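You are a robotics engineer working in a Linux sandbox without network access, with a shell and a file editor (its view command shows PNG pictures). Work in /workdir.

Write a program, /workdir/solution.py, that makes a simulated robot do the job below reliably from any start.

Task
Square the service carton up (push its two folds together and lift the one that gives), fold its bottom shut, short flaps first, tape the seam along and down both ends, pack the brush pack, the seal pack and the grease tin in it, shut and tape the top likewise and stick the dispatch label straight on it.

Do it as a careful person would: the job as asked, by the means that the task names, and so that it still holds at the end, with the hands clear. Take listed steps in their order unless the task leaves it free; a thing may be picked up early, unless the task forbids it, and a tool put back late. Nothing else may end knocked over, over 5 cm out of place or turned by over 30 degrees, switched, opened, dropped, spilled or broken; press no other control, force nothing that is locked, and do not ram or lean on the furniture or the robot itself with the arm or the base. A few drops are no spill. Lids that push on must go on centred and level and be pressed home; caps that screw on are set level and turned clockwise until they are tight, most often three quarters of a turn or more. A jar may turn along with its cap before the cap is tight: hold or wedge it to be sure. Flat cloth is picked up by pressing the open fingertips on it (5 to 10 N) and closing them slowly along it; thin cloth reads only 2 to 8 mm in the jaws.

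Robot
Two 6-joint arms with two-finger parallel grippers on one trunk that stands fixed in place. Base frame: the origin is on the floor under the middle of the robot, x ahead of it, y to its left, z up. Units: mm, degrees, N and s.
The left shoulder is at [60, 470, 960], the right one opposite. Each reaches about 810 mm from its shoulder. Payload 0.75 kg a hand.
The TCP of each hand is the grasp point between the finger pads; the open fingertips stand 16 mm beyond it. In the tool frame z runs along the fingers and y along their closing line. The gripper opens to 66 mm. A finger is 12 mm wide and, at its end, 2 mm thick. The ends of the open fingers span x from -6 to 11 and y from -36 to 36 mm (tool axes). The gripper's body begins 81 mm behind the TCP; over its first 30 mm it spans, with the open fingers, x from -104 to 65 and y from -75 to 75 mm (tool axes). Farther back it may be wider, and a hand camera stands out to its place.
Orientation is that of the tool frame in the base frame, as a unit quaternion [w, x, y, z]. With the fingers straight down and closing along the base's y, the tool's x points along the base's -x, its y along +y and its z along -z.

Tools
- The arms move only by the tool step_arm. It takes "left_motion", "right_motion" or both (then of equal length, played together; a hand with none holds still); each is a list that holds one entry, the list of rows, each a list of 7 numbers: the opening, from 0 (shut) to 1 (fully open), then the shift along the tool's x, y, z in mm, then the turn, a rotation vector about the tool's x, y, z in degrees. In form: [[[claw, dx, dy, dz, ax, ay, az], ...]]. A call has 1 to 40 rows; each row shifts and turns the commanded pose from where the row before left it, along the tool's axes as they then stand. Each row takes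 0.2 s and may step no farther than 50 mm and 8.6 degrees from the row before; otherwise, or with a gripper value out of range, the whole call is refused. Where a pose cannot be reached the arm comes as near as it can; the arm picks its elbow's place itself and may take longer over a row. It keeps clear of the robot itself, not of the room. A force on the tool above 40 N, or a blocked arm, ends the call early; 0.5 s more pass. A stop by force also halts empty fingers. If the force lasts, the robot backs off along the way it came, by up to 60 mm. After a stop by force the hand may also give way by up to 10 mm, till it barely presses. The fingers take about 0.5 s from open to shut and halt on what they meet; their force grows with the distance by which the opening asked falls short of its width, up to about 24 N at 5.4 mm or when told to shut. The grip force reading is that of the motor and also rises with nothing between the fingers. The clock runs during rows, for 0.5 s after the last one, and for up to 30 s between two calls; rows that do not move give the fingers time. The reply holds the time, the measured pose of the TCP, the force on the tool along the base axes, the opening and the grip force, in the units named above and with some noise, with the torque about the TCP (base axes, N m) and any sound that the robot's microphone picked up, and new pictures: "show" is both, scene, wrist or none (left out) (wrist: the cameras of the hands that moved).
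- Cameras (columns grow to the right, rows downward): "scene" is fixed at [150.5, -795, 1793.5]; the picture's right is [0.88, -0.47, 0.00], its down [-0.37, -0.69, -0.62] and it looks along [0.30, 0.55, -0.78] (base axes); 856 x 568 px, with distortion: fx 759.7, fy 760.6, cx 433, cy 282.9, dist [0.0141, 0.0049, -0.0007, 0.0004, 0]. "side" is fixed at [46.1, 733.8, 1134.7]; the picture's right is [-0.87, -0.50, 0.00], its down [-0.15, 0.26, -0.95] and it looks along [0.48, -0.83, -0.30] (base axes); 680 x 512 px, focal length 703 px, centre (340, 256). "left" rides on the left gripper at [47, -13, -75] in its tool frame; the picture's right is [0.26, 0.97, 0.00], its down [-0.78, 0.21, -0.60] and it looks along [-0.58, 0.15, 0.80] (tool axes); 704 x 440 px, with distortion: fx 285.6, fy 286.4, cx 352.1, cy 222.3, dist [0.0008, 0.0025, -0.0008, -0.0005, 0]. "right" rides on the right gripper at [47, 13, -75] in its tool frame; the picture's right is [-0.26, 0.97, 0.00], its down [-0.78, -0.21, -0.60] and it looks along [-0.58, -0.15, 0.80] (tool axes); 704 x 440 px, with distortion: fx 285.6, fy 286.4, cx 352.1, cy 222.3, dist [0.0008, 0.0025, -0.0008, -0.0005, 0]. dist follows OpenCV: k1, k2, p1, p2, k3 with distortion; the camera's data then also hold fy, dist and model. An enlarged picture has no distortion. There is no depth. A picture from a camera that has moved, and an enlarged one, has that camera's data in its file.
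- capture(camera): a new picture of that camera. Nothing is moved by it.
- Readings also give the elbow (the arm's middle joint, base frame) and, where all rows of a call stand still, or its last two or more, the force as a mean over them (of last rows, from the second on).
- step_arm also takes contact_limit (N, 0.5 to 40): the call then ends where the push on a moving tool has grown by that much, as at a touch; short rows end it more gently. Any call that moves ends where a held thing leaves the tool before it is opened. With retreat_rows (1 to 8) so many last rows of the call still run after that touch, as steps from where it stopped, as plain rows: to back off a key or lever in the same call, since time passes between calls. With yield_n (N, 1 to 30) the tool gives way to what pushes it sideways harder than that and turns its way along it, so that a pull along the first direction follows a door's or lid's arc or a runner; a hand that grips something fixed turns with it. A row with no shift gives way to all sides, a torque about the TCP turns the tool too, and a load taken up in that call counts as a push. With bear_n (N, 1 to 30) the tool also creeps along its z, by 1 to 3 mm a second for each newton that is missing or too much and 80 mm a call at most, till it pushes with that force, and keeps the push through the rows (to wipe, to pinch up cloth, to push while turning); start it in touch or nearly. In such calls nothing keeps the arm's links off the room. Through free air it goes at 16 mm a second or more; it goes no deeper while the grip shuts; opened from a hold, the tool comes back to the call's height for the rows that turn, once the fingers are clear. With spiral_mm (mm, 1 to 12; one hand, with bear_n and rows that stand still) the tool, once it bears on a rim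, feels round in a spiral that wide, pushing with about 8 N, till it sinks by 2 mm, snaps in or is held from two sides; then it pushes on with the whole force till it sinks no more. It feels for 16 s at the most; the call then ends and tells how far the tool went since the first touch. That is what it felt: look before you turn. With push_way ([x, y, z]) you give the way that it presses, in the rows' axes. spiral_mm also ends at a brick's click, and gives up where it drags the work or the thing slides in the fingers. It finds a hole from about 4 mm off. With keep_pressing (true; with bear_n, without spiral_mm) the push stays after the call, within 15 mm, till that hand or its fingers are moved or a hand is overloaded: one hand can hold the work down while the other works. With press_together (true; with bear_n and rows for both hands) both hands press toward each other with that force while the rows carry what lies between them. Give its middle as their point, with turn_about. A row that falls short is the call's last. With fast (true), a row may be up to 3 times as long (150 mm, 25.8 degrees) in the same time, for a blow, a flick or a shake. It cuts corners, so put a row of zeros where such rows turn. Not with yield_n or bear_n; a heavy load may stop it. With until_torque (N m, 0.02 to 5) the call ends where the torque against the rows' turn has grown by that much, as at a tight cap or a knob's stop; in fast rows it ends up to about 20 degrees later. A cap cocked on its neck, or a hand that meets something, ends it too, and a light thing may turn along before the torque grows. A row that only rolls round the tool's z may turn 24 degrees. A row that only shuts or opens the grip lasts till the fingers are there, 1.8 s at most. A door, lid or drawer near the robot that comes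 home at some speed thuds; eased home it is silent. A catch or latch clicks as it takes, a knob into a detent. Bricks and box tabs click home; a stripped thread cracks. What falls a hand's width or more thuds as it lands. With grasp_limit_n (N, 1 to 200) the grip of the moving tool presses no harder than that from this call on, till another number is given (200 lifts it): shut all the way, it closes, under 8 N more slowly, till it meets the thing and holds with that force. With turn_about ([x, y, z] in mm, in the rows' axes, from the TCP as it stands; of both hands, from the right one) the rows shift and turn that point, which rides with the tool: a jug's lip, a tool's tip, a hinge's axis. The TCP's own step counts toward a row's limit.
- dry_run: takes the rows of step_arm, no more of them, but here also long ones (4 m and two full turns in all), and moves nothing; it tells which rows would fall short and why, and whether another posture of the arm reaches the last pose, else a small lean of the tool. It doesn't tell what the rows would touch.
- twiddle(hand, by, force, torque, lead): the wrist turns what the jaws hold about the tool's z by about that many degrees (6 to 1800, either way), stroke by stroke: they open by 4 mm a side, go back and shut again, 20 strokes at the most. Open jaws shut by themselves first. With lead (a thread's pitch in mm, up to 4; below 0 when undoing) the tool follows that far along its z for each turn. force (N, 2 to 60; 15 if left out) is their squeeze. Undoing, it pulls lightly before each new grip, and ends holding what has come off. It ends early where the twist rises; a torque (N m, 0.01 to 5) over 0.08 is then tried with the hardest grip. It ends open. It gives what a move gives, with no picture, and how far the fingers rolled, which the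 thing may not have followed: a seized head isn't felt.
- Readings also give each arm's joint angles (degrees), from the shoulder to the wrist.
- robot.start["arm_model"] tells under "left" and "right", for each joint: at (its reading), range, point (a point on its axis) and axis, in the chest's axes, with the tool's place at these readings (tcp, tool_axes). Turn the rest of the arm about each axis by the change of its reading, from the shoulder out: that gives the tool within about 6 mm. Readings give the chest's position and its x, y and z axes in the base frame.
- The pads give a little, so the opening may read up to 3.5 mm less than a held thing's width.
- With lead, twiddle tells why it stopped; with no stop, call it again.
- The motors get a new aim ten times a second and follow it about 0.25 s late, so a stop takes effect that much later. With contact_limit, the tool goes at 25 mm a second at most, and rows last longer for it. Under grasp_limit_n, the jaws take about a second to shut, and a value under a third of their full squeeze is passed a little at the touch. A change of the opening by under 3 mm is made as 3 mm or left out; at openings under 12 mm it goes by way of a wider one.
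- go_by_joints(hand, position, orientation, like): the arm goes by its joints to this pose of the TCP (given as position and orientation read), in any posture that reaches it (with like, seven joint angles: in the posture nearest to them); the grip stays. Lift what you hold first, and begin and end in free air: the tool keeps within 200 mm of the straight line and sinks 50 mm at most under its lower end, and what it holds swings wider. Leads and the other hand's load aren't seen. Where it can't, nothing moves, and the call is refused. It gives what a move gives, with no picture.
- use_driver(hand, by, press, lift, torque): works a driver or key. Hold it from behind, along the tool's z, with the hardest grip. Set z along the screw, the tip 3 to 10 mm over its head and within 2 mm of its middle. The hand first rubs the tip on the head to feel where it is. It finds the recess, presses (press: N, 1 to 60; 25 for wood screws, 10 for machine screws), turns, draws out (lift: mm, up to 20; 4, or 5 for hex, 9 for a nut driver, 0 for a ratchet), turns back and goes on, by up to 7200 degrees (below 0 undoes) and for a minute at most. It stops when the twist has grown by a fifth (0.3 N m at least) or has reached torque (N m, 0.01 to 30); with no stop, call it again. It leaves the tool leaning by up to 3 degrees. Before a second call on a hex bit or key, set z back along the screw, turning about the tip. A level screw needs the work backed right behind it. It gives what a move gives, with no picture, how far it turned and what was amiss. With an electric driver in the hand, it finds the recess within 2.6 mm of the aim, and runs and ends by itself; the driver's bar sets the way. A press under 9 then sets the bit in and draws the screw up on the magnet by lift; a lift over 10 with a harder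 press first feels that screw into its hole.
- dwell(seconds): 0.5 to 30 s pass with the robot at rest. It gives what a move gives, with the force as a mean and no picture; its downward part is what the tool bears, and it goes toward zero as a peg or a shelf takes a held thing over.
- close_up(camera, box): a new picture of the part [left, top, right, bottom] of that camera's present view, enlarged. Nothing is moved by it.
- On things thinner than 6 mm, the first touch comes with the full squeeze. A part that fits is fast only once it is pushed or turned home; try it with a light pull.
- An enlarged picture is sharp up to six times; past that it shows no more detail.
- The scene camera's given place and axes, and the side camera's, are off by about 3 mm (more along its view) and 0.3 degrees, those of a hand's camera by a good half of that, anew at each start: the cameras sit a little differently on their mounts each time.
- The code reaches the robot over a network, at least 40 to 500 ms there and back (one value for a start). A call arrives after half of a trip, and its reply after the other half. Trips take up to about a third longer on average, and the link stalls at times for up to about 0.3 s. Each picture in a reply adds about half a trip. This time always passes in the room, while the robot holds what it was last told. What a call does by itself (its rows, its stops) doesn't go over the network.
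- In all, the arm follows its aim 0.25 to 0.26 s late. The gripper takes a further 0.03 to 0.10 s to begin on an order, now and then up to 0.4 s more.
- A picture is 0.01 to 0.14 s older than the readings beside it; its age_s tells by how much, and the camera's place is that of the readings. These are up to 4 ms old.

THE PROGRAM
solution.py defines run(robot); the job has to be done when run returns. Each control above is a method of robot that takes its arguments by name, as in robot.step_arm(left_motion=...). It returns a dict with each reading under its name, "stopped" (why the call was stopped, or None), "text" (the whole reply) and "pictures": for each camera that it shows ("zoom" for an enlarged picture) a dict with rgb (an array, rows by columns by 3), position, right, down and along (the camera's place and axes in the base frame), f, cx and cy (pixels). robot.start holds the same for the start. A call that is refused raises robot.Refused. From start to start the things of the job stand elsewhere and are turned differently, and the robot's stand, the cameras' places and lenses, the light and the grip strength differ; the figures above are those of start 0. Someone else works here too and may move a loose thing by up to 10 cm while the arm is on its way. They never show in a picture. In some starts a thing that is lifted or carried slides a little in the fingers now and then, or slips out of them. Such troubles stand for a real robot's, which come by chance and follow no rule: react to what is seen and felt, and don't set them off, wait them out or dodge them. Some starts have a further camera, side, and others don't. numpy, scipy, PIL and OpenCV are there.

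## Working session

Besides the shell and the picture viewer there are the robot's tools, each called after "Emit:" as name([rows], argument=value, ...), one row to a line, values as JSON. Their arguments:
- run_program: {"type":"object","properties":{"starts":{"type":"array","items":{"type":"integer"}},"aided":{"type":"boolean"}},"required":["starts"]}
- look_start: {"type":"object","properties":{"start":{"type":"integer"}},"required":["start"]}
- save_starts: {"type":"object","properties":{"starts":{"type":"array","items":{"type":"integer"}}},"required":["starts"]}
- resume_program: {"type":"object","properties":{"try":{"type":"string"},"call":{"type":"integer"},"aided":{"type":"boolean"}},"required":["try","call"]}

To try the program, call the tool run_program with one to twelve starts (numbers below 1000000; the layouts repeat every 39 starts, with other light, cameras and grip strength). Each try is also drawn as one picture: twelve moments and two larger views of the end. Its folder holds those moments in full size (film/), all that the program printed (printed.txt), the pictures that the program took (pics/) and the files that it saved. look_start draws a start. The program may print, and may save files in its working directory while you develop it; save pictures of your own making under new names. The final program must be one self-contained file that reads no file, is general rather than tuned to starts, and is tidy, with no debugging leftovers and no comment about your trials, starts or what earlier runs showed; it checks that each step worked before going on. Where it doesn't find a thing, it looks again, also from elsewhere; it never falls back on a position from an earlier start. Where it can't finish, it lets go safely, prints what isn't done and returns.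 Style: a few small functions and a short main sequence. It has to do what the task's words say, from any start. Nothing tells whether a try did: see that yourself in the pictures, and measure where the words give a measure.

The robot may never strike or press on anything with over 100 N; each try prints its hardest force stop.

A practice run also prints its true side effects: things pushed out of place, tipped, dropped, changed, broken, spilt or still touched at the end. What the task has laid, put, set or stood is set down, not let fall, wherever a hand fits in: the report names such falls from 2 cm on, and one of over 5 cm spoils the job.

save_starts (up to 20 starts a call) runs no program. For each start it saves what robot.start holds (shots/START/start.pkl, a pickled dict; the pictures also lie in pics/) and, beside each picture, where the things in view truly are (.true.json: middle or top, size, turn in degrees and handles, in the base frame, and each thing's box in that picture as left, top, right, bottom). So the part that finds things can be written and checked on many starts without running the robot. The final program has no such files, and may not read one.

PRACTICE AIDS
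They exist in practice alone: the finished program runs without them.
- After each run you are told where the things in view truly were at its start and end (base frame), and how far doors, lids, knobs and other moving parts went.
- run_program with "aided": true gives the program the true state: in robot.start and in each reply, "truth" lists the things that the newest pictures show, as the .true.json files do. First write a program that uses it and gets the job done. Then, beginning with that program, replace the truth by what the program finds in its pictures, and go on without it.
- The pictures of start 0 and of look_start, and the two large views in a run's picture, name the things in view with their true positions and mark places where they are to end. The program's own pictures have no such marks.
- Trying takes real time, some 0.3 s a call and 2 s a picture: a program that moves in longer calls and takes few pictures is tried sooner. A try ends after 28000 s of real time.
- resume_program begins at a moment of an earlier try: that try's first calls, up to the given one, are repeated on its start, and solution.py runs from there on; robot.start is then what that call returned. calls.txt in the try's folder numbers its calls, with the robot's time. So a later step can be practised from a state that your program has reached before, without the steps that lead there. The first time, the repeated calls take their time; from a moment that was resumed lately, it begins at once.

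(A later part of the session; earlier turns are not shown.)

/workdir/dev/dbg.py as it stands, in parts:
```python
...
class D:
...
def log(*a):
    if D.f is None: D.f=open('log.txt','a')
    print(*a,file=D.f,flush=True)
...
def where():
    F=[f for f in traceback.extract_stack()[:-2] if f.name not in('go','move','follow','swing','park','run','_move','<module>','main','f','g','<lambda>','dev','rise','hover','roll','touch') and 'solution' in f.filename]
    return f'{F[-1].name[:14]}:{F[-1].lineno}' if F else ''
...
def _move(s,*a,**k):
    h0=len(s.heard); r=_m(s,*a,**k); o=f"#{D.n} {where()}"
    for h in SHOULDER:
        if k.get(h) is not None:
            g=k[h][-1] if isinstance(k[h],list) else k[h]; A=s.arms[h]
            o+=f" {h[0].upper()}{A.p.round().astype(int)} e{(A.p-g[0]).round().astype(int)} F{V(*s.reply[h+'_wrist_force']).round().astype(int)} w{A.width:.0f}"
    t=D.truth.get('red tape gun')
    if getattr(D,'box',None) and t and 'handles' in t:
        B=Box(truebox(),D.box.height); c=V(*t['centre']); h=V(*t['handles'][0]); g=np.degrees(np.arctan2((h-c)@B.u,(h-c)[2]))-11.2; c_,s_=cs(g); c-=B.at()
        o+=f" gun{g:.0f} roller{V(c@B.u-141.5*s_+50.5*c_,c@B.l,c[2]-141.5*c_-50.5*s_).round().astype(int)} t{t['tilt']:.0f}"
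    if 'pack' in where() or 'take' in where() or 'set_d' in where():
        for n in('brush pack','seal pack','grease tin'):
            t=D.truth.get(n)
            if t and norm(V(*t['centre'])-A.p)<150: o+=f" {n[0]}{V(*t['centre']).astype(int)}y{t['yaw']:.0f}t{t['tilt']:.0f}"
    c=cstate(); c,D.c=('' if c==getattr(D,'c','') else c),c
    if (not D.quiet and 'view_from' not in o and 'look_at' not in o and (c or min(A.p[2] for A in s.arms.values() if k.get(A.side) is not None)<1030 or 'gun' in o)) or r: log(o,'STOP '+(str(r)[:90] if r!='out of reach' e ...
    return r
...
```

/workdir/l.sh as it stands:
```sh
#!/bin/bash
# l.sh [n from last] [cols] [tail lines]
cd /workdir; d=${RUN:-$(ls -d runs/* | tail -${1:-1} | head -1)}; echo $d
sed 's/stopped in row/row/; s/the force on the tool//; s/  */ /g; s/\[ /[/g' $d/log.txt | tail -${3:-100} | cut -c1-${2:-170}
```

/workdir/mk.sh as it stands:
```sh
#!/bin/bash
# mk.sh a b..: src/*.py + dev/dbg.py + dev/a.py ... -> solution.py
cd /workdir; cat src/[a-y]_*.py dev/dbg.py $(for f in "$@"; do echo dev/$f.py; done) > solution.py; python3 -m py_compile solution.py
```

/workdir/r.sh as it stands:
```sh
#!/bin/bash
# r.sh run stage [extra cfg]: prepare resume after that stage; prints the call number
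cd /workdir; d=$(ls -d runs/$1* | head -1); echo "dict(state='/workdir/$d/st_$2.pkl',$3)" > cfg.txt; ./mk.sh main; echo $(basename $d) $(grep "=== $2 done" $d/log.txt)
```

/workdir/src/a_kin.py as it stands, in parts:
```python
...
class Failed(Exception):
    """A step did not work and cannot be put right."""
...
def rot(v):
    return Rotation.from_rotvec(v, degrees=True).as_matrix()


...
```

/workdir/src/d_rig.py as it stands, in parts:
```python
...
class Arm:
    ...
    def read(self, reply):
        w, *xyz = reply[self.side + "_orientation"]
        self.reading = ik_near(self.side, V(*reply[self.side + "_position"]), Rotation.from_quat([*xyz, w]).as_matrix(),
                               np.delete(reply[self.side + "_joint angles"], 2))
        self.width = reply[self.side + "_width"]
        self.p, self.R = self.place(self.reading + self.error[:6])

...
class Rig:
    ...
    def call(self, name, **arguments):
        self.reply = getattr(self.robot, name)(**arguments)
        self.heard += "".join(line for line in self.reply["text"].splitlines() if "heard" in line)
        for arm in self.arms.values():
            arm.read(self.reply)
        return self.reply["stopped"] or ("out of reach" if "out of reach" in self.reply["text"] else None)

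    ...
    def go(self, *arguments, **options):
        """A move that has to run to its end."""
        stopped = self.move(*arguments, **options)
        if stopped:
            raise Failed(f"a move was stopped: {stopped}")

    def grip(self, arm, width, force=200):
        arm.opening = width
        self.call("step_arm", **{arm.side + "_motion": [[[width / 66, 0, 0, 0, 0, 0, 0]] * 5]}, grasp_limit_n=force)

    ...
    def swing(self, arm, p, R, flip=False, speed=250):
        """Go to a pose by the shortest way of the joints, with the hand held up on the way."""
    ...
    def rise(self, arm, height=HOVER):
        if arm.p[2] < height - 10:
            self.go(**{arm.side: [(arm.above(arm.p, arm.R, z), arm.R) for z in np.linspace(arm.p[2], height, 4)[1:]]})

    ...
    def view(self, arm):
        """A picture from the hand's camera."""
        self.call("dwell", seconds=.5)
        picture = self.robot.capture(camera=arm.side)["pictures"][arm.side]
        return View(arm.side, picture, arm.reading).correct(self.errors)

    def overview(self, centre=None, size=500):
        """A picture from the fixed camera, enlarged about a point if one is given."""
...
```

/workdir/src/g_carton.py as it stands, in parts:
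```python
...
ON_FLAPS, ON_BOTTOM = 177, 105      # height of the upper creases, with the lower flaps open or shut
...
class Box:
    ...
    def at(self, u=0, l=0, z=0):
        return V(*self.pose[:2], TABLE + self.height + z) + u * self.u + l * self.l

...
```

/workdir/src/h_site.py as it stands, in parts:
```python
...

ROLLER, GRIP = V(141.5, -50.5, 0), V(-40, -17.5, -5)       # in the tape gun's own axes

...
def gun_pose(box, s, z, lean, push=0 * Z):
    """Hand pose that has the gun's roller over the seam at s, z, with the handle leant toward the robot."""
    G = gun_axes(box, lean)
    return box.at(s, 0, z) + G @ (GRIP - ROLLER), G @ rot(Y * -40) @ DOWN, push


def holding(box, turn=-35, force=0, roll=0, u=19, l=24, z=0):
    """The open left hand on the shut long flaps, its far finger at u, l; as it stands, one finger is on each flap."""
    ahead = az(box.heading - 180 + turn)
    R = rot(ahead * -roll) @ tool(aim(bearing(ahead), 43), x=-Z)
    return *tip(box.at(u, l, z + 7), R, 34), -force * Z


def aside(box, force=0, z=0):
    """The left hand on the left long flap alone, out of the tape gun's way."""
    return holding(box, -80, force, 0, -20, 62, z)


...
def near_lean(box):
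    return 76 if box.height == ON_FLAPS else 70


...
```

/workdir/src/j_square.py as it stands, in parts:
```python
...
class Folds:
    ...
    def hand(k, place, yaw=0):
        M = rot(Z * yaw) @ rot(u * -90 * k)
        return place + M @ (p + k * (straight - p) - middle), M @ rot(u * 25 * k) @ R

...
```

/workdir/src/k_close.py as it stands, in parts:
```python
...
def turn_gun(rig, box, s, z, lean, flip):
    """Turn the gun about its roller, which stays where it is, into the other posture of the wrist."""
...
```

```bash
cd /workdir
RUN=runs/072_start1 ./l.sh 1 190 200 | grep -A32 "=== longs done" | cut -c1-190; ls runs | tail -14 | tr '\n' ' '; ls runs/083*
```

```text
=== longs done call=217 t=681
 snap longs c[396, -68, 866] y168 t90 W89 B91,91,90,90 T.,0,3,-1
 > Bench.locate tape gun [555.3 -435.6 -8.5] true [550. -436. -9.] 
#226 take_gun:1232 R[468 -443 1053] e[-1 0 3] F[0 1 -5] w50 c[396, -68, 866] y168 t90 W89 B91,91,90,90 T.,0,4,-1
#227 take_gun:1232 R[513 -446 1049] e[0 1 -1] F[8 1 2] w50 
#228 take_gun:1232 R[515 -448 836] e[2 -1 2] F[1 0 2] w50 c[396, -68, 866] y168 t90 W89 B91,91,90,90 T.,0,4,.
#229 take_gun:1233 R[514 -447 765] e[1 0 1] F[-4 -2 4] w50 
#231 take_gun:1237 R[508 -449 844] e[-5 -2 -10] F[0 -1 -8] w22 
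=== gun done call=231 t=700
#232 lay_tape:1271 R[505 -450 1048] e[-3 -1 -2] F[1 0 -10] w22 gun74 roller[-342 -256 46] t5 c[396, -67, 866] y168 t90 W89 B91,91,90,90 T.,0,4,.
#233 lay_tape:1273 R[478 -338 1144] e[1 -3 5] F[-9 0 -10] w22 gun-1 roller[-100 -177 51] t88 
#234 lay_tape:1274 R[553 -172 1041] e[2 5 -12] F[13 5 -4] w22 gun-1 roller[-136 1 -51] t88 c[396, -67, 866] y168 t90 W89 B90,91,90,90 T.,0,4,.
#235 lay_tape:1275 R[541 -174 1053] e[-1 0 0] F[13 3 -2] w22 gun-1 roller[-126 -4 -40] t89 
#236 lay_tape:1276 R[535 -177 1091] e[-1 -3 8] F[-11 -2 -7] w22 gun3 roller[-133 -6 -9] t92 heard: rip 
#237 lay_tape:1277 R[521 -169 1117] e[-1 2 0] F[8 4 -1] w22 gun-3 roller[-98 -1 22] t91 
#238 lay_tape:1278 R[451 -156 1106] e[-3 0 3] F[8 1 18] w22 gun-6 roller[-18 -6 14] t90 heard: snap, rip, rip, rip, rip c[396, -67, 866] y168 t90 W89 B91,91,90,90 T.,0,4,.
#239 lay_tape:1279 L[383 -76 940] e[4 3 -1] F[2 -3 3] w66 gun-7 roller[-16 -5 14] t89 c[396, -68, 866] y168 t90 W89 B91,91,90,90 T.,0,3,.
#240 lay_tape:1280 L[383 -76 936] e[4 3 -1] F[11 -8 21] w66 gun-7 roller[-15 -4 14] t89 c[396, -69, 866] y168 t90 W89 B91,91,90,90 T.,0,2,.
#241 lay_tape:1281 R[305 -124 1135] e[-3 2 -2] F[2 0 -7] w22 gun0 roller[111 -3 38] t89 heard: rip, rip, rip 
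#242 turn_gun:1261 R[219 -182 1126] e[-3 0 3] F[4 4 0] w22 gun26 roller[103 -65 33] t114 
#244 turn_gun:1261 R[126 -90 1058] e[0 -2 -2] F[3 -6 -5] w22 gun67 roller[107 -9 40] t91 c[396, -69, 866] y168 t90 W89 B90,90,90,90 T.,0,3,.
#245 lay_tape:1284 R[85 -80 990] e[2 -1 0] F[0 2 -1] w22 gun75 roller[137 -7 -6] t91 
#246 lay_tape:1285 R[110 -85 959] e[3 0 2] F[-6 4 0] w24 gun65 roller[128 -10 -62] t94 heard: rip c[396, -68, 866] y168 t90 W89 B90,90,90,90 T.,0,3,.
#247 lay_tape:1286 R[191 -103 1037] e[3 -2 0] F[-2 2 -9] w24 gun29 roller[135 -7 -52] t89 
#248 lay_tape:1287 R[130 -90 1117] e[-2 0 -1] F[1 3 -8] w24 gun36 roller[176 -8 37] t89 
#249 turn_gun:1261 R[173 -191 1127] e[2 0 3] F[-1 5 -3] w23 gun21 roller[163 -82 31] t116 
#251 turn_gun:1261 R[270 -117 1148] e[3 1 0] F[-5 -4 -9] w22 gun-2 roller[151 -6 53] t86 
#252 lay_tape:1289 L[377 -80 978] e[-2 -1 -9] F[-1 1 -5] w66 gun-2 roller[149 -4 53] t86 c[393, -70, 866] y168 t90 W89 B90,90,90,90 T.,0,1,.
=== tape done call=252 t=769
 snap tape c[393, -70, 866] y168 t90 W89 B90,90,90,90 T.,0,1,.
#255 return_gun:1243 R[512 -445 1017] e[-1 2 -7] F[1 1 0] w22 heard: snap 
#256 return_gun:1244 R[514 -444 789] e[1 3 0] F[-4 -1 1] w22 
#257 return_gun:1245 R[517 -449 765] e[4 -2 2] F[-6 1 0] w22 
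070_start1 071_start1 072_start1 073_start1 074_start1 075_start1 076_start1 077_start1 078_start1 079_start1 080_start1 081_start1 082_start1 083_start1 calls.txt
film
film.png
log.txt
longs2_c.png
longs2_i.png
pics
printed.txt
solution.py
st_longs2.pkl
st_seal.pkl
st_shorts2.pkl
st_tin.pkl
tin_c.png
tin_i.png
views.pkl
```

```bash
cd /workdir; sed -i 's/ROLLER, GRIP = V(141.5, -50.5, 0), V(-40, -17.5, -5) /ROLLER, GRIP = V(141.5, -50.5, 0), V(-38, -17.5, -8) /' src/h_site.py
cat > dev/x1.py <<'E'
def lay_tape(rig, box):
    def roll(speed, *goals, touching=True):
        rig.heard = ""
        rig.go(speed, 25, touching, right=[gun_pose(box, *goal) for goal in goals])
        return rig.heard
    log('grip',rig.reply['right_grasp_force'])
    rig.rise(rig.right)
    p, R, _ = gun_pose(box, -100, 40, 0)
    rig.swing(rig.right, p - 170 * box.l, R, speed=120)
    roll(100, (-150, 30, -4), (-150, -30, 2), touching=False)
    roll(30, (-145, -30, 2), touching=False)
    log('calls',D.n)
    for g,sp,ov in eval(open('/workdir/cfg.txt').read())['tests']:
        rig.grip(rig.right,0,g); log('test',g,sp,ov,'F',rig.reply['right_grasp_force'])
        h=roll(sp,(-123+ov,-30,2))
        h+=roll(60,(-145,-30,2))
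        if 'rip' in h: break
    raise Failed('end')
E
./r.sh 083 longs2 "tests=[(13,140,30),(13,140,45),(15,140,30),(15,140,45),(17,140,30),(17,140,45),(19,140,30),(19,140,45),(200,140,30),(200,140,45)]"; ./mk.sh x1 main
```

```text
083_start1 === longs2 done call=554 t=1694
```

Emit:
resume_program(try="083_start1", call=554, aided=true)

```text
start 1: the program ran to its end; ended at 1736 s after 21 calls; force stops 0; side effects: sk carton back top is still touched; sk carton front top is still touched; sk gun is still touched; picture: runs/084_start1/film.png
truly, at the start (base frame, mm): service carton middle [435.0, -66.0, 742.0], turned -100.0 degrees; brush pack middle [335.0, 120.0, 755.0], turned 16.0 degrees; service carton inside top [391.0, -59.0, 818.0], turned -100.0 degrees; seal pack middle [433.0, 399.0, 753.0], turned -142.0 degrees; grease tin middle [553.0, 334.0, 757.0], turned 23.0 degrees; dispatch label middle [525.0, 218.0, 815.0], turned -91.0 degrees; label feeder middle [551.0, 217.0, 777.0], turned -91.0 degrees; service carton front bottom flap middle [348.0, -51.0, 742.0], turned to 0.0 degrees (shut 90.0, open 0.0); service carton back bottom flap middle [322.0, -199.0, 751.0], turned to 0.0 degrees (shut 90.0, open 0.0); service carton left bottom flap middle [358.0, -17.0, 748.0], turned to 0.0 degrees (shut 90.0, open 0.0); service carton back wall middle [410.0, -214.0, 751.0], turned to 178.0 degrees (shut 90.0, open 0.0); service carton left wall middle [441.0, -32.0, 748.0], turned to 2.0 degrees (shut 90.0, open 0.0); service carton right bottom flap middle [320.0, -234.0, 744.0], turned to -0.0 degrees (shut 90.0, open 0.0); service carton right wall middle [404.0, -249.0, 744.0], turned to 2.0 degrees (shut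 90.0, open 0.0); service carton front top flap middle [523.0, -81.0, 742.0], turned to 0.0 degrees (shut 90.0, open 0.0); service carton left top flap middle [525.0, -46.0, 748.0], turned to 0.0 degrees (shut 90.0, open 0.0)
truly, at the end (base frame, mm): service carton middle [403.0, -53.0, 792.0], turned -7.0 degrees; seal pack middle [471.0, -104.0, 760.0], turned -94.0 degrees; grease tin middle [399.0, -95.0, 760.0], turned 160.0 degrees; dispatch label middle [525.0, 218.0, 815.0], turned -91.0 degrees; service carton left top flap middle [322.0, -120.0, 839.0], turned to 90.1 degrees (shut 90.0, open 0.0); service carton back top flap middle [392.0, -168.0, 843.0], turned to 90.3 degrees (shut 90.0, open 0.0); service carton front top flap middle [398.0, -90.0, 843.0], turned to 90.3 degrees (shut 90.0, open 0.0); red tape gun middle [588.0, -149.0, 970.0], turned 49.0 degrees; service carton left wall middle [284.0, -116.0, 792.0], turned to 89.0 degrees (shut 90.0, open 0.0); service carton back wall middle [387.0, -205.0, 792.0], turned to 91.0 degrees (shut 90.0, open 0.0); service carton right top flap middle [468.0, -138.0, 839.0], turned to 90.0 degrees (shut 90.0, open 0.0); service carton right wall middle [506.0, -142.0, 792.0], turned to 89.0 degrees (shut 90.0, open 0.0); carton leaflet middle [806.0, -110.0, 873.0], turned -92.0 degrees; label feeder middle [551.0, 217.0, 777.0], turned -91.0 degrees
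truly, parts that move: service carton front bottom flap turns from 90 (shut) to 0 (open) degrees: 0 at the start, 0 to 90.2 on the way, 90 at the end; service carton back bottom flap turns from 90 (shut) to 0 (open) degrees: 0 at the start, 0 to 90.2 on the way, 90 at the end; service carton left bottom flap turns from 90 (shut) to 0 (open) degrees: 0 at the start, 0 to 89.9 on the way, 89.7 at the end; service carton back wall turns from 90 (shut) to 0 (open) degrees: 178 at the start, 91 to 178 on the way, 91 at the end; service carton left wall turns from 90 (shut) to 0 (open) degrees: 2 at the start, 2 to 89 on the way, 89 at the end; service carton right bottom flap turns from 90 (shut) to 0 (open) degrees: -0 at the start, -0 to 89.9 on the way, 89.7 at the end; service carton right wall turns from 90 (shut) to 0 (open) degrees: 2 at the start, 2 to 89 on the way, 89 at the end; service carton front top flap turns from 90 (shut) to 0 (open) degrees: 0 at the start, -27.7 to 90.4 on the way, 90.3 at the end
EXC Failed('end')
```

```bash
cd /workdir; ./l.sh 1 150 50
```

```text
runs/084_start1
 > Bench.locate tape gun [561.5 -435.9 -8.2] true [556. -437. -9.] (12s)
#560 take_gun:1248 R[466 -444 1053] e[0 -1 3] F[-2 1 -5] w50 
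#561 take_gun:1248 R[520 -448 1047] e[-1 0 -3] F[9 0 2] w50 
#562 take_gun:1248 R[525 -449 833] e[3 -1 2] F[0 2 1] w50 c[403, -53, 792] y-7 t90 W89 B90,.,90,90 T90,90,90,90
#563 take_gun:1249 R[523 -447 762] e[1 1 1] F[-4 -1 3] w50 
#565 take_gun:1253 R[515 -450 842] e[-6 -3 -9] F[-1 0 -8] w22 
=== gun2 done call=565 t=1714
grip 21.7
#566 lay_tape:1539 R[513 -452 1048] e[-2 -1 -2] F[2 1 -8] w22 gun75 roller[-313 -290 122] t3 
#567 lay_tape:1541 R[513 -309 1068] e[1 -1 4] F[-10 0 -7] w22 gun0 roller[-105 -174 49] t86 
#568 lay_tape:1542 R[576 -142 982] e[0 2 -14] F[15 5 -3] w22 gun0 roller[-146 -1 -37] t86 
#569 lay_tape:1543 R[569 -142 996] e[-2 2 1] F[14 5 -4] w22 gun1 roller[-143 0 -23] t87 
calls 569
test 13 140 30 F 13.3
#571 lay_tape:1547 R[522 -141 1000] e[3 -3 5] F[14 4 -4] w24 gun11 roller[-124 -4 -23] t89 
#572 lay_tape:1548 R[569 -146 1007] e[-1 -2 11] F[-12 -4 -6] w23 gun6 roller[-156 0 -19] t94 
test 13 140 45 F 12.6
#574 lay_tape:1547 R[509 -143 1002] e[6 -6 6] F[16 3 -5] w24 gun14 roller[-126 -3 -25] t94 heard: rip 
#575 lay_tape:1548 R[570 -146 1007] e[-1 -1 11] F[-12 -3 -6] w23 gun6 roller[-159 4 -21] t101 
EXC Failed('end') [('stages', 1530), ('tape2', 1570), ('tape', 1560), ('lay_tape', 1550)]
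```

```bash
cd /workdir
python3 - <<'E'
import re
s=open('src/k_close.py').read()
i=s.index('def lay_tape(rig, box):')
s=s[:i]+'''def roll_gun(rig, box, speed, *goals, touching=True):
    """Take the gun through goals of gun_pose; tells what was heard on the way."""
    rig.heard = ""
    rig.go(speed, 25, touching, right=[gun_pose(box, *goal) for goal in goals])
    return rig.heard


def tape_far_end(rig, box):
    """Dab the tape on the far end. The gun twists in the fingers under a steady push, so each dab is brisk."""
    roll_gun(rig, box, 100, (-150, 30, -4), (-150, -22, -3), touching=False)
    heard = ""
    for z, s in ((-34, -82), (-13, -72)):
        roll_gun(rig, box, 40, (-145, z, -3), touching=False)
        heard += roll_gun(rig, box, 140, (s, z, -3)) + roll_gun(rig, box, 60, (-135, z, -3))
    roll_gun(rig, box, 50, (-130, 22, -3), (-88, 25, -5), touching=False)
    return heard


def tape_along(rig, box):
    heard = roll_gun(rig, box, 30, (-88, 8, -5), (-88, 8, -5, -20 * Z), (-25, 8, -5, -20 * Z))
    rig.go(80, left=[holding(box), holding(box, z=30), aside(box, z=30), aside(box, z=4)])
    rig.go(40, left=aside(box, 18))
    return heard + roll_gun(rig, box, 40, (25, 8, -5, -17 * Z), (102, 8, -5, -12 * Z), (108, 39, 0))


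def tape_near_end(rig, box):
    lean = near_lean(box)
    turn_gun(rig, box, 108, 39, lean - 10, True)
    roll_gun(rig, box, 60, (140, 29, lean - 8), (142, -7, lean), touching=False)
    heard = roll_gun(rig, box, 60, (108, -7, lean))
    heard += roll_gun(rig, box, 30, (102, -36, lean))
    return heard


def cut_tape(rig, box):
    heard = roll_gun(rig, box, 60, (102, -38, 58))
    heard += roll_gun(rig, box, 60, (100, -38, 50))
    heard += roll_gun(rig, box, 60, (98, -38, 44))
    roll_gun(rig, box, 60, (150, -35, 44), (150, 50, 45))
    turn_gun(rig, box, 150, 50, 0, False)
    return heard


def lay_tape(rig, box):
    """Roll the tape up the far end, along the seam and down the near end, and cut it there."""
    rig.rise(rig.right)
    p, R, _ = gun_pose(box, -100, 40, 0)
    rig.swing(rig.right, p - 170 * box.l, R, speed=120)
    heard = [step(rig, box) for step in (tape_far_end, tape_along, tape_near_end, cut_tape)]
    rig.go(80, left=[aside(box), aside(box, z=50)])
'''
open('src/k_close.py','w').write(s)
s=open('src/h_site.py').read()
s=s.replace("return 76 if box.height == ON_FLAPS else 70","return 76 if box.height == ON_FLAPS else 69")
open('src/h_site.py','w').write(s)
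s=open('dev/dbg.py').read()
s=s.replace("'hover','roll','touch')","'hover','roll','touch','roll_gun')").replace("w{A.width:.0f}\"","w{A.width:.1f}\"")
open('dev/dbg.py','w').write(s)
E
./r.sh 084 gun2 "snap=('tape2','back2')"
```

```text
084_start1 === gun2 done call=565 t=1714
```

Emit:
resume_program(try="084_start1", call=565, aided=true)

```text
start 1: the program ran to its end; ended at 1800 s after 39 calls; force stops 0; side effects: none; picture: runs/085_start1/film.png
truly, at the start (base frame, mm): service carton middle [435.0, -66.0, 742.0], turned -100.0 degrees; brush pack middle [335.0, 120.0, 755.0], turned 16.0 degrees; service carton inside top [391.0, -59.0, 818.0], turned -100.0 degrees; seal pack middle [433.0, 399.0, 753.0], turned -142.0 degrees; grease tin middle [553.0, 334.0, 757.0], turned 23.0 degrees; dispatch label middle [525.0, 218.0, 815.0], turned -91.0 degrees; label feeder middle [551.0, 217.0, 777.0], turned -91.0 degrees; service carton front bottom flap middle [348.0, -51.0, 742.0], turned to 0.0 degrees (shut 90.0, open 0.0); service carton back bottom flap middle [322.0, -199.0, 751.0], turned to 0.0 degrees (shut 90.0, open 0.0); service carton left bottom flap middle [358.0, -17.0, 748.0], turned to 0.0 degrees (shut 90.0, open 0.0); service carton back wall middle [410.0, -214.0, 751.0], turned to 178.0 degrees (shut 90.0, open 0.0); service carton left wall middle [441.0, -32.0, 748.0], turned to 2.0 degrees (shut 90.0, open 0.0); service carton right bottom flap middle [320.0, -234.0, 744.0], turned to -0.0 degrees (shut 90.0, open 0.0); service carton right wall middle [404.0, -249.0, 744.0], turned to 2.0 degrees (shut 90.0, open 0.0); service carton front top flap middle [523.0, -81.0, 742.0], turned to 0.0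 degrees (shut 90.0, open 0.0); service carton left top flap middle [525.0, -46.0, 748.0], turned to 0.0 degrees (shut 90.0, open 0.0)
truly, at the end (base frame, mm): service carton middle [530.0, -122.0, 792.0], turned 29.0 degrees; seal pack middle [614.0, -125.0, 760.0], turned -58.0 degrees; grease tin middle [551.0, -159.0, 760.0], turned -165.0 degrees; dispatch label middle [525.0, 218.0, 815.0], turned -91.0 degrees; red tape gun middle [559.0, -436.0, 769.0], turned -6.0 degrees; service carton front top flap middle [544.0, -149.0, 866.0], turned to 53.3 degrees (shut 90.0, open 0.0); service carton left top flap middle [503.0, -224.0, 841.0], turned to 87.9 degrees (shut 90.0, open 0.0); service carton back wall middle [606.0, -256.0, 792.0], turned to 91.0 degrees (shut 90.0, open 0.0); service carton left wall middle [470.0, -243.0, 792.0], turned to 89.0 degrees (shut 90.0, open 0.0); service carton back top flap middle [591.0, -229.0, 866.0], turned to 52.4 degrees (shut 90.0, open 0.0); service carton right top flap middle [633.0, -154.0, 841.0], turned to 87.9 degrees (shut 90.0, open 0.0); service carton right bottom flap middle [633.0, -154.0, 745.0], turned to 89.7 degrees (shut 90.0, open 0.0); service carton right wall middle [666.0, -135.0, 792.0], turned to 89.0 degrees (shut 90.0, open 0.0); cable gland middle [815.0, -578.0, 761.0], turned -80.0 degrees; label feeder middle [551.0, 217.0, 777.0], turned -91.0 degrees; cable gland middle [835.0, -624.0, 761.0], turned -53.0 degrees
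truly, parts that move: service carton front bottom flap turns from 90 (shut) to 0 (open) degrees: 0 at the start, 0 to 90 on the way, 90 at the end; service carton back bottom flap turns from 90 (shut) to 0 (open) degrees: 0 at the start, 0 to 90 on the way, 90 at the end; service carton left bottom flap turns from 90 (shut) to 0 (open) degrees: 0 at the start, 0 to 89.7 on the way, 89.7 at the end; service carton back wall turns from 90 (shut) to 0 (open) degrees: 178 at the start, 91 to 178 on the way, 91 at the end; service carton left wall turns from 90 (shut) to 0 (open) degrees: 2 at the start, 2 to 89 on the way, 89 at the end; service carton right bottom flap turns from 90 (shut) to 0 (open) degrees: -0 at the start, -0 to 89.7 on the way, 89.7 at the end; service carton right wall turns from 90 (shut) to 0 (open) degrees: 2 at the start, 2 to 89 on the way, 89 at the end; service carton front top flap turns from 90 (shut) to 0 (open) degrees: 0 at the start, 0 to 90.6 on the way, 53.3 at the end
```

```bash
cd /workdir; ./l.sh 1 170 50
```

```text
runs/085_start1
#566 lay_tape:1325 R[513 -452 1048] e[-2 -1 -2] F[1 1 -9] w22.0 gun75 roller[-313 -290 122] t3 c[403, -53, 792] y-7 t90 W89 B.,90,90,90 T90,90,90,90
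#567 lay_tape:1327 R[513 -309 1068] e[1 -1 4] F[-10 1 -7] w22.0 gun0 roller[-104 -174 48] t86 
#568 tape_far_end:1289 R[592 -144 985] e[1 2 -16] F[18 5 -4] w22.0 gun-5 roller[-145 0 -30] t86 
#569 tape_far_end:1292 R[586 -145 990] e[0 0 1] F[16 4 -3] w22.0 gun-4 roller[-143 -2 -27] t87 
#570 tape_far_end:1293 R[530 -145 995] e[7 -6 7] F[17 3 -4] w24.1 gun7 roller[-123 -7 -29] t88 heard: rip 
#571 tape_far_end:1293 R[575 -148 1001] e[0 -3 12] F[-13 -5 -6] w22.3 gun-0 roller[-145 -3 -21] t90 
#572 tape_far_end:1292 R[586 -145 1010] e[0 1 0] F[-15 -4 -6] w22.3 gun-1 roller[-152 0 -11] t90 
#573 tape_far_end:1293 R[523 -144 1006] e[10 -7 -3] F[19 4 -4] w24.8 gun10 roller[-124 -3 -20] t90 
#574 tape_far_end:1293 R[576 -144 1009] e[0 0 0] F[-14 -3 -6] w22.9 gun1 roller[-148 4 -16] t97 heard: rip 
#575 tape_far_end:1294 R[536 -139 1037] e[1 1 -8] F[14 5 -2] w22.9 gun-1 roller[-100 5 13] t96 
#576 tape_along:1299 R[473 -134 1036] e[0 -1 7] F[9 2 18] w22.5 gun-3 roller[-31 1 12] t97 c[403, -53, 792] y-7 t90 W89 B.,90,90,90 T94,93,91,90
#577 tape_along:1300 L[392 -65 869] e[0 0 0] F[2 -2 3] w65.7 gun-3 roller[-28 3 11] t97 c[403, -53, 792] y-7 t90 W89 B.,90,90,90 T94,93,91,53
#578 tape_along:1301 L[391 -64 862] e[-1 2 -3] F[-1 0 18] w65.7 gun-3 roller[-25 3 12] t97 
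#579 tape_along:1302 R[322 -115 1059] e[-3 1 -5] F[2 0 -7] w22.7 gun3 roller[102 1 34] t96 heard: snap c[403, -53, 792] y-7 t90 W89 B.,90,90,90 T90,90,90,53
#580 turn_gun:1277 R[249 -141 1065] e[1 0 5] F[4 6 -2] w22.7 gun27 roller[95 -29 45] t110 
#582 turn_gun:1277 R[157 -99 1003] e[0 -3 -2] F[2 -6 -4] w22.7 gun63 roller[99 -4 46] t97 
#583 tape_near_end:1308 R[106 -90 933] e[2 0 0] F[3 -4 -1] w22.7 gun73 roller[132 -1 5] t96 
#584 tape_near_end:1309 R[139 -91 937] e[1 2 4] F[-3 6 -5] w22.7 gun74 roller[99 2 10] t96 
#585 tape_near_end:1310 R[145 -90 913] e[2 4 9] F[-2 2 7] w24.1 gun81 roller[83 5 9] t88 
#586 cut_tape:1315 R[165 -92 943] e[1 5 13] F[-2 5 1] w24.5 gun71 roller[77 6 10] t88 
#587 cut_tape:1316 R[186 -93 964] e[1 7 16] F[-1 -2 2] w24.5 gun63 roller[70 8 10] t89 
#588 cut_tape:1317 R[202 -95 978] e[0 7 19] F[-3 -2 4] w24.5 gun58 roller[65 9 11] t90 
#589 cut_tape:1318 R[146 -95 1044] e[-2 0 -2] F[1 2 -9] w22.3 gun46 roller[148 -3 52] t93 
#590 turn_gun:1277 R[187 -147 1065] e[0 1 2] F[-1 8 -2] w22.3 gun31 roller[144 -43 50] t108 
#592 turn_gun:1277 R[286 -109 1072] e[3 1 -3] F[-6 -5 -7] w22.3 gun0 roller[146 -1 49] t90 
#593 lay_tape:1329 L[391 -64 906] e[0 2 -9] F[-1 1 -4] w65.7 gun1 roller[144 2 50] t90 c[403, -54, 792] y-6 t90 W89 B.,90,90,90 T88,88,53,53
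=== tape2 done call=593 t=1783
 snap tape2 c[403, -54, 792] y-6 t90 W89 B.,90,90,90 T88,88,53,53
#598 return_gun:1259 R[521 -446 1013] e[0 2 -8] F[-8 -1 -5] w22.3 c[530, -122, 792] y29 t90 W89 B.,90,90,90 T88,88,53,52
#599 return_gun:1260 R[524 -444 788] e[2 3 2] F[-2 -2 -1] w22.1 
#600 return_gun:1261 R[523 -449 764] e[2 -1 4] F[-7 1 7] w22.1 
#602 return_gun:1263 R[524 -448 841] e[3 0 0] F[2 0 -3] w50.0 
=== back2 done call=602 t=1800
 snap back2 c[530, -122, 792] y29 t90 W89 B.,90,90,90 T88,88,53,52
```

```bash
cd /workdir
python3 - <<'E'
s=open('dev/dbg.py').read()
s=s.replace('''c@B.l,c[2]-141.5*c_-50.5*s_).round().astype(int)} t{t['tilt']:.0f}"''','''c@B.l+141.5/88*((c+B.at()-h)@B.l),c[2]-141.5*c_-50.5*s_).round().astype(int)} t{t['tilt']:.0f}"''')
open('dev/dbg.py','w').write(s)
E
cat > dev/x1.py <<'E'
def lay_tape(rig, box):
    arm=rig.right
    rig.rise(rig.right)
    p, R, _ = gun_pose(box, -100, 40, 0)
    rig.swing(rig.right, p - 170 * box.l, R, speed=120)
    roll_gun(rig, box, 100, (-150, 30, -4), (-160, -22, -3), touching=False)
    z=-60
    for start,ov in eval(open('/workdir/cfg.txt').read())['tests']:
        roll_gun(rig, box, 50, (-123-start,z,-4), touching=False)
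        d=arm.R.T@box.u*(start+ov); rig.heard=''
        rig.call('step_arm',right_motion=[[[0,*d,0,0,0],[0,*-d,0,0,0],[0]*7]],fast=True)
        h=rig.heard; log('test',start,ov,z,h,rig.reply['stopped'])
        roll_gun(rig, box, 50, (-123-start,z,-4))
        if 'rip' in h: z+=22
        if z>0: break
    raise Failed('end')
E
./r.sh 084 gun2 "tests=[(40,o) for o in (20,30,40,50,60,60,70,70)]"; ./mk.sh x1 main
```

```text
084_start1 === gun2 done call=565 t=1714
```

Emit:
resume_program(try="084_start1", call=565, aided=true)

```text
start 1: the program ran to its end; ended at 1748 s after 24 calls; force stops 1, the hardest at 61 N; side effects: sk carton back top is still touched; sk carton front top is still touched; sk gun is still touched; picture: runs/086_start1/film.png
truly, at the start (base frame, mm): service carton middle [435.0, -66.0, 742.0], turned -100.0 degrees; brush pack middle [335.0, 120.0, 755.0], turned 16.0 degrees; service carton inside top [391.0, -59.0, 818.0], turned -100.0 degrees; seal pack middle [433.0, 399.0, 753.0], turned -142.0 degrees; grease tin middle [553.0, 334.0, 757.0], turned 23.0 degrees; dispatch label middle [525.0, 218.0, 815.0], turned -91.0 degrees; label feeder middle [551.0, 217.0, 777.0], turned -91.0 degrees; service carton front bottom flap middle [348.0, -51.0, 742.0], turned to 0.0 degrees (shut 90.0, open 0.0); service carton back bottom flap middle [322.0, -199.0, 751.0], turned to 0.0 degrees (shut 90.0, open 0.0); service carton left bottom flap middle [358.0, -17.0, 748.0], turned to 0.0 degrees (shut 90.0, open 0.0); service carton back wall middle [410.0, -214.0, 751.0], turned to 178.0 degrees (shut 90.0, open 0.0); service carton left wall middle [441.0, -32.0, 748.0], turned to 2.0 degrees (shut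 90.0, open 0.0); service carton right bottom flap middle [320.0, -234.0, 744.0], turned to -0.0 degrees (shut 90.0, open 0.0); service carton right wall middle [404.0, -249.0, 744.0], turned to 2.0 degrees (shut 90.0, open 0.0); service carton front top flap middle [523.0, -81.0, 742.0], turned to 0.0 degrees (shut 90.0, open 0.0); service carton left top flap middle [525.0, -46.0, 748.0], turned to 0.0 degrees (shut 90.0, open 0.0)
truly, at the end (base frame, mm): service carton middle [400.0, -53.0, 792.0], turned -7.0 degrees; dispatch label middle [525.0, 218.0, 815.0], turned -91.0 degrees; service carton left top flap middle [318.0, -120.0, 839.0], turned to 89.7 degrees (shut 90.0, open 0.0); red tape gun middle [577.0, -156.0, 890.0], turned 134.0 degrees; service carton back top flap middle [388.0, -168.0, 844.0], turned to 89.1 degrees (shut 90.0, open 0.0); service carton front top flap middle [395.0, -91.0, 844.0], turned to 89.2 degrees (shut 90.0, open 0.0); service carton left wall middle [280.0, -116.0, 792.0], turned to 89.0 degrees (shut 90.0, open 0.0); service carton back wall middle [383.0, -206.0, 792.0], turned to 91.0 degrees (shut 90.0, open 0.0); service carton right top flap middle [465.0, -139.0, 839.0], turned to 89.7 degrees (shut 90.0, open 0.0); service carton right wall middle [502.0, -143.0, 792.0], turned to 89.0 degrees (shut 90.0, open 0.0); carton leaflet middle [806.0, -110.0, 873.0], turned -92.0 degrees; label feeder middle [551.0, 217.0, 777.0], turned -91.0 degrees
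truly, parts that move: service carton front bottom flap turns from 90 (shut) to 0 (open) degrees: 0 at the start, 0 to 0 on the way, 0 at the end; service carton back bottom flap turns from 90 (shut) to 0 (open) degrees: 0 at the start, 0 to 0 on the way, 0 at the end; service carton left bottom flap turns from 90 (shut) to 0 (open) degrees: 0 at the start, 0 to 0 on the way, 0 at the end; service carton back wall turns from 90 (shut) to 0 (open) degrees: 178 at the start, 91 to 178 on the way, 91 at the end; service carton left wall turns from 90 (shut) to 0 (open) degrees: 2 at the start, 2 to 89 on the way, 89 at the end; service carton right bottom flap turns from 90 (shut) to 0 (open) degrees: -0 at the start, -0 to -0 on the way, -0 at the end; service carton right wall turns from 90 (shut) to 0 (open) degrees: 2 at the start, 2 to 89 on the way, 89 at the end; service carton front top flap turns from 90 (shut) to 0 (open) degrees: 0 at the start, 0 to 90.3 on the way, 89.2 at the end
EXC Failed('end')
```

```bash
cd /workdir; ./l.sh 1 150 50 | sed 's/ R\[[^]]*\]//'
```

```text
runs/086_start1
#566 lay_tape:1557 e[-2 -1 -2] F[1 1 -9] w22.0 gun75 roller[-313 -265 122] t3 c[403, -53, 792] y-7 t90 W89 B.,.,.,. T90,90,90,90
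#567 lay_tape:1559 e[1 -2 4] F[-9 1 -8] w22.0 gun0 roller[-104 -183 48] t86 
#568 lay_tape:1560 e[1 1 -2] F[2 0 -2] w22.0 gun-3 roller[-162 -9 -18] t86 
#569 lay_tape:1563 e[1 -1 0] F[2 0 0] w22.0 gun-5 roller[-163 -12 -54] t87 
test 40 20 -60 None
#571 lay_tape:1567 e[-1 -1 -5] F[-13 -4 -4] w22.0 gun-5 roller[-159 -9 -57] t87 
#572 lay_tape:1563 e[1 -1 5] F[-16 -5 -5] w22.0 gun-4 roller[-165 -9 -48] t87 
test 40 30 -60 None
#574 lay_tape:1567 e[-1 1 5] F[-16 -3 -5] w22.1 gun-3 roller[-168 -4 -47] t88 c[402, -53, 792] y-7 t90 W89 B.,.,.,. T90,90,90,90
#575 lay_tape:1563 e[1 0 -3] F[4 1 -1] w22.1 gun-3 roller[-170 -6 -56] t88 
test 40 40 -60 None
#577 lay_tape:1567 e[2 -2 -5] F[-15 -5 -5] w22.1 gun-3 roller[-169 -2 -57] t90 
#578 lay_tape:1563 e[0 2 2] F[-5 -2 -8] w22.1 gun-3 roller[-169 0 -51] t89 
test 40 50 -60 None
#580 lay_tape:1567 e[-3 6 23] F[-14 -5 -7] w22.5 gun0 roller[-174 14 -35] t93 
#581 lay_tape:1563 e[3 -4 -20] F[-10 -2 -3] w22.5 gun-2 roller[-174 2 -76] t92 
test 40 60 -60 heard: rip None
#583 lay_tape:1567 e[2 -4 -22] F[-15 -4 -5] w22.9 gun-3 roller[-172 10 -78] t94 
#584 lay_tape:1563 e[0 0 -9] F[1 0 -9] w22.9 gun-1 roller[-173 12 -43] t94 
test 40 60 -38 heard: snap, rip None
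#586 lay_tape:1567 e[-4 3 22] F[-16 -6 -7] w22.9 gun1 roller[-177 27 -16] t98 
#587 lay_tape:1563 e[4 -4 -19] F[-17 -4 -7] w22.9 gun-2 roller[-176 17 -32] t97 
test 40 70 -16 heard: snap, rip row 2 (right hand): passed its limit at 61 N (the readings are from after the stop); the commanded pose is now the mea
#589 lay_tape:1567 e[-41 -2 -86] F[-11 -4 -3] w22.9 gun-5 roller[-125 5 -92] t93 c[400, -53, 792] y-7 t90 W89 B.,.,.,. T90,90,89,89
EXC Failed('end') [('stages', 1552), ('tape2', 1590), ('tape', 1580), ('lay_tape', 1570)]
```

```bash
cd /workdir; cat > dev/x1.py <<'E'
def lay_tape(rig, box):
    arm=rig.right
    rig.rise(rig.right)
    p, R, _ = gun_pose(box, -100, 40, 0)
    rig.swing(rig.right, p - 170 * box.l, R, speed=120)
    def leant(a,s=-90,z=35):
        p,R,_=gun_pose(box,s,z,-3); c=box.at(s,0,z); M=rot(box.u*a)
        return c+M@(p-c),M@R
    for lean,g in eval(open('/workdir/cfg.txt').read())['tests']:
        D.quiet=True
        roll_gun(rig, box, 100, (-150, 30, -4), (-150, -22, -3), touching=False)
        roll_gun(rig, box, 40, (-145, -22, -3), touching=False)
        h=roll_gun(rig, box, 140, (-72, -22, -3)) + roll_gun(rig, box, 60, (-135, -22, -3))
        roll_gun(rig, box, 50, (-130, 22, -3), touching=False)
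        log('test',lean,g,h); D.quiet=False
        rig.go(50,right=leant(0))
        rig.go(80,right=leant(lean)); rig.grip(arm,0,g); rig.call('dwell',seconds=1); log('   w',arm.width,rig.reply['right_grasp_force']); rig.grip(arm,0)
        rig.go(80,right=leant(0))
    raise Failed('end')
E
./r.sh 084 gun2 "tests=[(0,6),(12,6),(20,6),(20,200),(20,4)]"; ./mk.sh x1 main
```

```text
084_start1 === gun2 done call=565 t=1714
```

Emit:
resume_program(try="084_start1", call=565, aided=true)

```text
start 1: the program ran to its end; ended at 1765 s after 30 calls; force stops 0; side effects: sk carton back top is still touched; sk carton front top is still touched; sk gun is still touched; picture: runs/087_start1/film.png
truly, at the start (base frame, mm): service carton middle [435.0, -66.0, 742.0], turned -100.0 degrees; brush pack middle [335.0, 120.0, 755.0], turned 16.0 degrees; service carton inside top [391.0, -59.0, 818.0], turned -100.0 degrees; seal pack middle [433.0, 399.0, 753.0], turned -142.0 degrees; grease tin middle [553.0, 334.0, 757.0], turned 23.0 degrees; dispatch label middle [525.0, 218.0, 815.0], turned -91.0 degrees; label feeder middle [551.0, 217.0, 777.0], turned -91.0 degrees; service carton front bottom flap middle [348.0, -51.0, 742.0], turned to 0.0 degrees (shut 90.0, open 0.0); service carton back bottom flap middle [322.0, -199.0, 751.0], turned to 0.0 degrees (shut 90.0, open 0.0); service carton left bottom flap middle [358.0, -17.0, 748.0], turned to 0.0 degrees (shut 90.0, open 0.0); service carton back wall middle [410.0, -214.0, 751.0], turned to 178.0 degrees (shut 90.0, open 0.0); service carton left wall middle [441.0, -32.0, 748.0], turned to 2.0 degrees (shut 90.0, open 0.0); service carton right bottom flap middle [320.0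, -234.0, 744.0], turned to -0.0 degrees (shut 90.0, open 0.0); service carton right wall middle [404.0, -249.0, 744.0], turned to 2.0 degrees (shut 90.0, open 0.0); service carton front top flap middle [523.0, -81.0, 742.0], turned to 0.0 degrees (shut 90.0, open 0.0); service carton left top flap middle [525.0, -46.0, 748.0], turned to 0.0 degrees (shut 90.0, open 0.0)
truly, at the end (base frame, mm): service carton middle [403.0, -52.0, 792.0], turned -7.0 degrees; dispatch label middle [525.0, 218.0, 815.0], turned -91.0 degrees; service carton left top flap middle [322.0, -120.0, 839.0], turned to 90.1 degrees (shut 90.0, open 0.0); service carton back top flap middle [392.0, -167.0, 843.0], turned to 90.3 degrees (shut 90.0, open 0.0); service carton front top flap middle [398.0, -90.0, 843.0], turned to 90.3 degrees (shut 90.0, open 0.0); red tape gun middle [547.0, -142.0, 1014.0], turned 72.0 degrees; service carton left wall middle [284.0, -116.0, 792.0], turned to 89.0 degrees (shut 90.0, open 0.0); service carton back wall middle [387.0, -205.0, 792.0], turned to 91.0 degrees (shut 90.0, open 0.0); service carton right top flap middle [468.0, -138.0, 839.0], turned to 90.0 degrees (shut 90.0, open 0.0); service carton right wall middle [506.0, -142.0, 792.0], turned to 89.0 degrees (shut 90.0, open 0.0); carton leaflet middle [806.0, -110.0, 873.0], turned -92.0 degrees; label feeder middle [551.0, 217.0, 777.0], turned -91.0 degrees
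truly, parts that move: service carton front bottom flap turns from 90 (shut) to 0 (open) degrees: 0 at the start, 0 to 0 on the way, 0 at the end; service carton back bottom flap turns from 90 (shut) to 0 (open) degrees: 0 at the start, 0 to 0 on the way, 0 at the end; service carton left bottom flap turns from 90 (shut) to 0 (open) degrees: 0 at the start, 0 to 0 on the way, 0 at the end; service carton back wall turns from 90 (shut) to 0 (open) degrees: 178 at the start, 91 to 178 on the way, 91 at the end; service carton left wall turns from 90 (shut) to 0 (open) degrees: 2 at the start, 2 to 89 on the way, 89 at the end; service carton right bottom flap turns from 90 (shut) to 0 (open) degrees: -0 at the start, -0 to -0 on the way, -0 at the end; service carton right wall turns from 90 (shut) to 0 (open) degrees: 2 at the start, 2 to 89 on the way, 89 at the end; service carton front top flap turns from 90 (shut) to 0 (open) degrees: 0 at the start, 0 to 90.3 on the way, 90.3 at the end
EXC Failed('the right arm cannot reach [ 538.  -80. 1044.]')
```

```bash
cd /workdir; ./l.sh 1 130 50 | sed 's/ R\[[^]]*\]//; s/F\[[^]]*\]//; s/ c\[.*//'
```

```text
runs/087_start1
#566 lay_tape:1557 e[-2 -1 -2]  w22.0 gun75 roller[-313 -265 122] t3
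#567 lay_tape:1559 e[1 -1 4]  w22.0 gun0 roller[-104 -183 48] t86 
test 0 6 heard: rip
#573 lay_tape:1570 e[0 0 -1]  w22.9 gun-0 roller[-99 13 33] t94 
#574 lay_tape:1571 e[1 0 2]  w22.9 gun0 roller[-103 14 36] t94 
 w 22.7 6.4
#578 lay_tape:1572 e[-1 -2 -2]  w22.7 gun-1 roller[-97 6 32] t94 
test 12 6 heard: rip
#584 lay_tape:1570 e[0 0 1]  w22.9 gun2 roller[-105 22 31] t97 
#585 lay_tape:1571 e[-1 -1 9]  w22.9 gun2 roller[-104 17 35] t85 
 w 23.0 7.4
#589 lay_tape:1572 e[3 -1 -10]  w22.7 gun0 roller[-104 21 21] t97 
test 20 6 heard: rip
#595 lay_tape:1570 e[1 0 -2]  w23.0 gun1 roller[-105 30 26] t99 
EXC Failed('the right arm cannot reach [538. -80. 1044.]') [('stages', 1552), ('tape2', 1593), ('tape', 1583), ('lay_tape', 1571),
```

```bash
cd /workdir
cat > dev/x1.py <<'E'
def lay_tape(rig, box):
    arm=rig.right
    rig.rise(rig.right)
    p, R, _ = gun_pose(box, -100, 40, 0)
    rig.swing(rig.right, p - 170 * box.l, R, speed=120)
    def pics(n):
        vs=[rig.view(rig.right),rig.view(rig.left),rig.overview(box.at(-110,0,100),360)]
        for v in vs: cv2.imwrite(f'{n}_{v.name}.png',v.rgb[...,::-1])
        pickle.dump((arm.p,arm.R,box.pose,box.height),open(f'{n}.pkl','wb'))
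    roll_gun(rig, box, 100, (-130, 30, -3), touching=False); pics('a')
    for n in 'bc':
        roll_gun(rig, box, 100, (-150, 30, -4), (-150, -22, -3), touching=False)
        roll_gun(rig, box, 40, (-145, -22, -3), touching=False)
        h=roll_gun(rig, box, 140, (-72, -22, -3)) + roll_gun(rig, box, 60, (-135, -22, -3))
        roll_gun(rig, box, 50, (-130, 22, -3),(-95,30,-3), touching=False); pics(n)
    raise Failed('end')
E
./r.sh 084 gun2 ""; ./mk.sh x1 main
```

```text
084_start1 === gun2 done call=565 t=1714
```

Emit:
resume_program(try="084_start1", call=565, aided=true)

```text
start 1: the program ran to its end; ended at 1750 s after 28 calls; force stops 0; side effects: sk carton back top is still touched; sk carton front top is still touched; sk gun is still touched; picture: runs/088_start1/film.png
truly, at the start (base frame, mm): service carton middle [435.0, -66.0, 742.0], turned -100.0 degrees; brush pack middle [335.0, 120.0, 755.0], turned 16.0 degrees; service carton inside top [391.0, -59.0, 818.0], turned -100.0 degrees; seal pack middle [433.0, 399.0, 753.0], turned -142.0 degrees; grease tin middle [553.0, 334.0, 757.0], turned 23.0 degrees; dispatch label middle [525.0, 218.0, 815.0], turned -91.0 degrees; label feeder middle [551.0, 217.0, 777.0], turned -91.0 degrees; service carton front bottom flap middle [348.0, -51.0, 742.0], turned to 0.0 degrees (shut 90.0, open 0.0); service carton back bottom flap middle [322.0, -199.0, 751.0], turned to 0.0 degrees (shut 90.0, open 0.0); service carton left bottom flap middle [358.0, -17.0, 748.0], turned to 0.0 degrees (shut 90.0, open 0.0); service carton back wall middle [410.0, -214.0, 751.0], turned to 178.0 degrees (shut 90.0, open 0.0); service carton left wall middle [441.0, -32.0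, 748.0], turned to 2.0 degrees (shut 90.0, open 0.0); service carton right bottom flap middle [320.0, -234.0, 744.0], turned to -0.0 degrees (shut 90.0, open 0.0); service carton right wall middle [404.0, -249.0, 744.0], turned to 2.0 degrees (shut 90.0, open 0.0); service carton front top flap middle [523.0, -81.0, 742.0], turned to 0.0 degrees (shut 90.0, open 0.0); service carton left top flap middle [525.0, -46.0, 748.0], turned to 0.0 degrees (shut 90.0, open 0.0)
truly, at the end (base frame, mm): service carton middle [403.0, -53.0, 792.0], turned -7.0 degrees; dispatch label middle [525.0, 218.0, 815.0], turned -91.0 degrees; service carton left top flap middle [322.0, -120.0, 839.0], turned to 90.1 degrees (shut 90.0, open 0.0); service carton back top flap middle [392.0, -168.0, 843.0], turned to 90.3 degrees (shut 90.0, open 0.0); service carton front top flap middle [398.0, -90.0, 843.0], turned to 90.3 degrees (shut 90.0, open 0.0); red tape gun middle [551.0, -143.0, 1005.0], turned 74.0 degrees; service carton left wall middle [284.0, -116.0, 792.0], turned to 89.0 degrees (shut 90.0, open 0.0); service carton back wall middle [387.0, -205.0, 792.0], turned to 91.0 degrees (shut 90.0, open 0.0); service carton right top flap middle [468.0, -138.0, 839.0], turned to 90.0 degrees (shut 90.0, open 0.0); service carton right wall middle [506.0, -142.0, 792.0], turned to 89.0 degrees (shut 90.0, open 0.0); carton leaflet middle [806.0, -110.0, 873.0], turned -92.0 degrees; label feeder middle [551.0, 217.0, 777.0], turned -91.0 degrees
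truly, parts that move: service carton front bottom flap turns from 90 (shut) to 0 (open) degrees: 0 at the start, 0 to 0 on the way, 0 at the end; service carton back bottom flap turns from 90 (shut) to 0 (open) degrees: 0 at the start, 0 to 0 on the way, 0 at the end; service carton left bottom flap turns from 90 (shut) to 0 (open) degrees: 0 at the start, 0 to 0 on the way, 0 at the end; service carton back wall turns from 90 (shut) to 0 (open) degrees: 178 at the start, 91 to 178 on the way, 91 at the end; service carton left wall turns from 90 (shut) to 0 (open) degrees: 2 at the start, 2 to 89 on the way, 89 at the end; service carton right bottom flap turns from 90 (shut) to 0 (open) degrees: -0 at the start, -0 to -0 on the way, -0 at the end; service carton right wall turns from 90 (shut) to 0 (open) degrees: 2 at the start, 2 to 89 on the way, 89 at the end; service carton front top flap turns from 90 (shut) to 0 (open) degrees: 0 at the start, 0 to 90.3 on the way, 90.3 at the end
EXC Failed('end')
```

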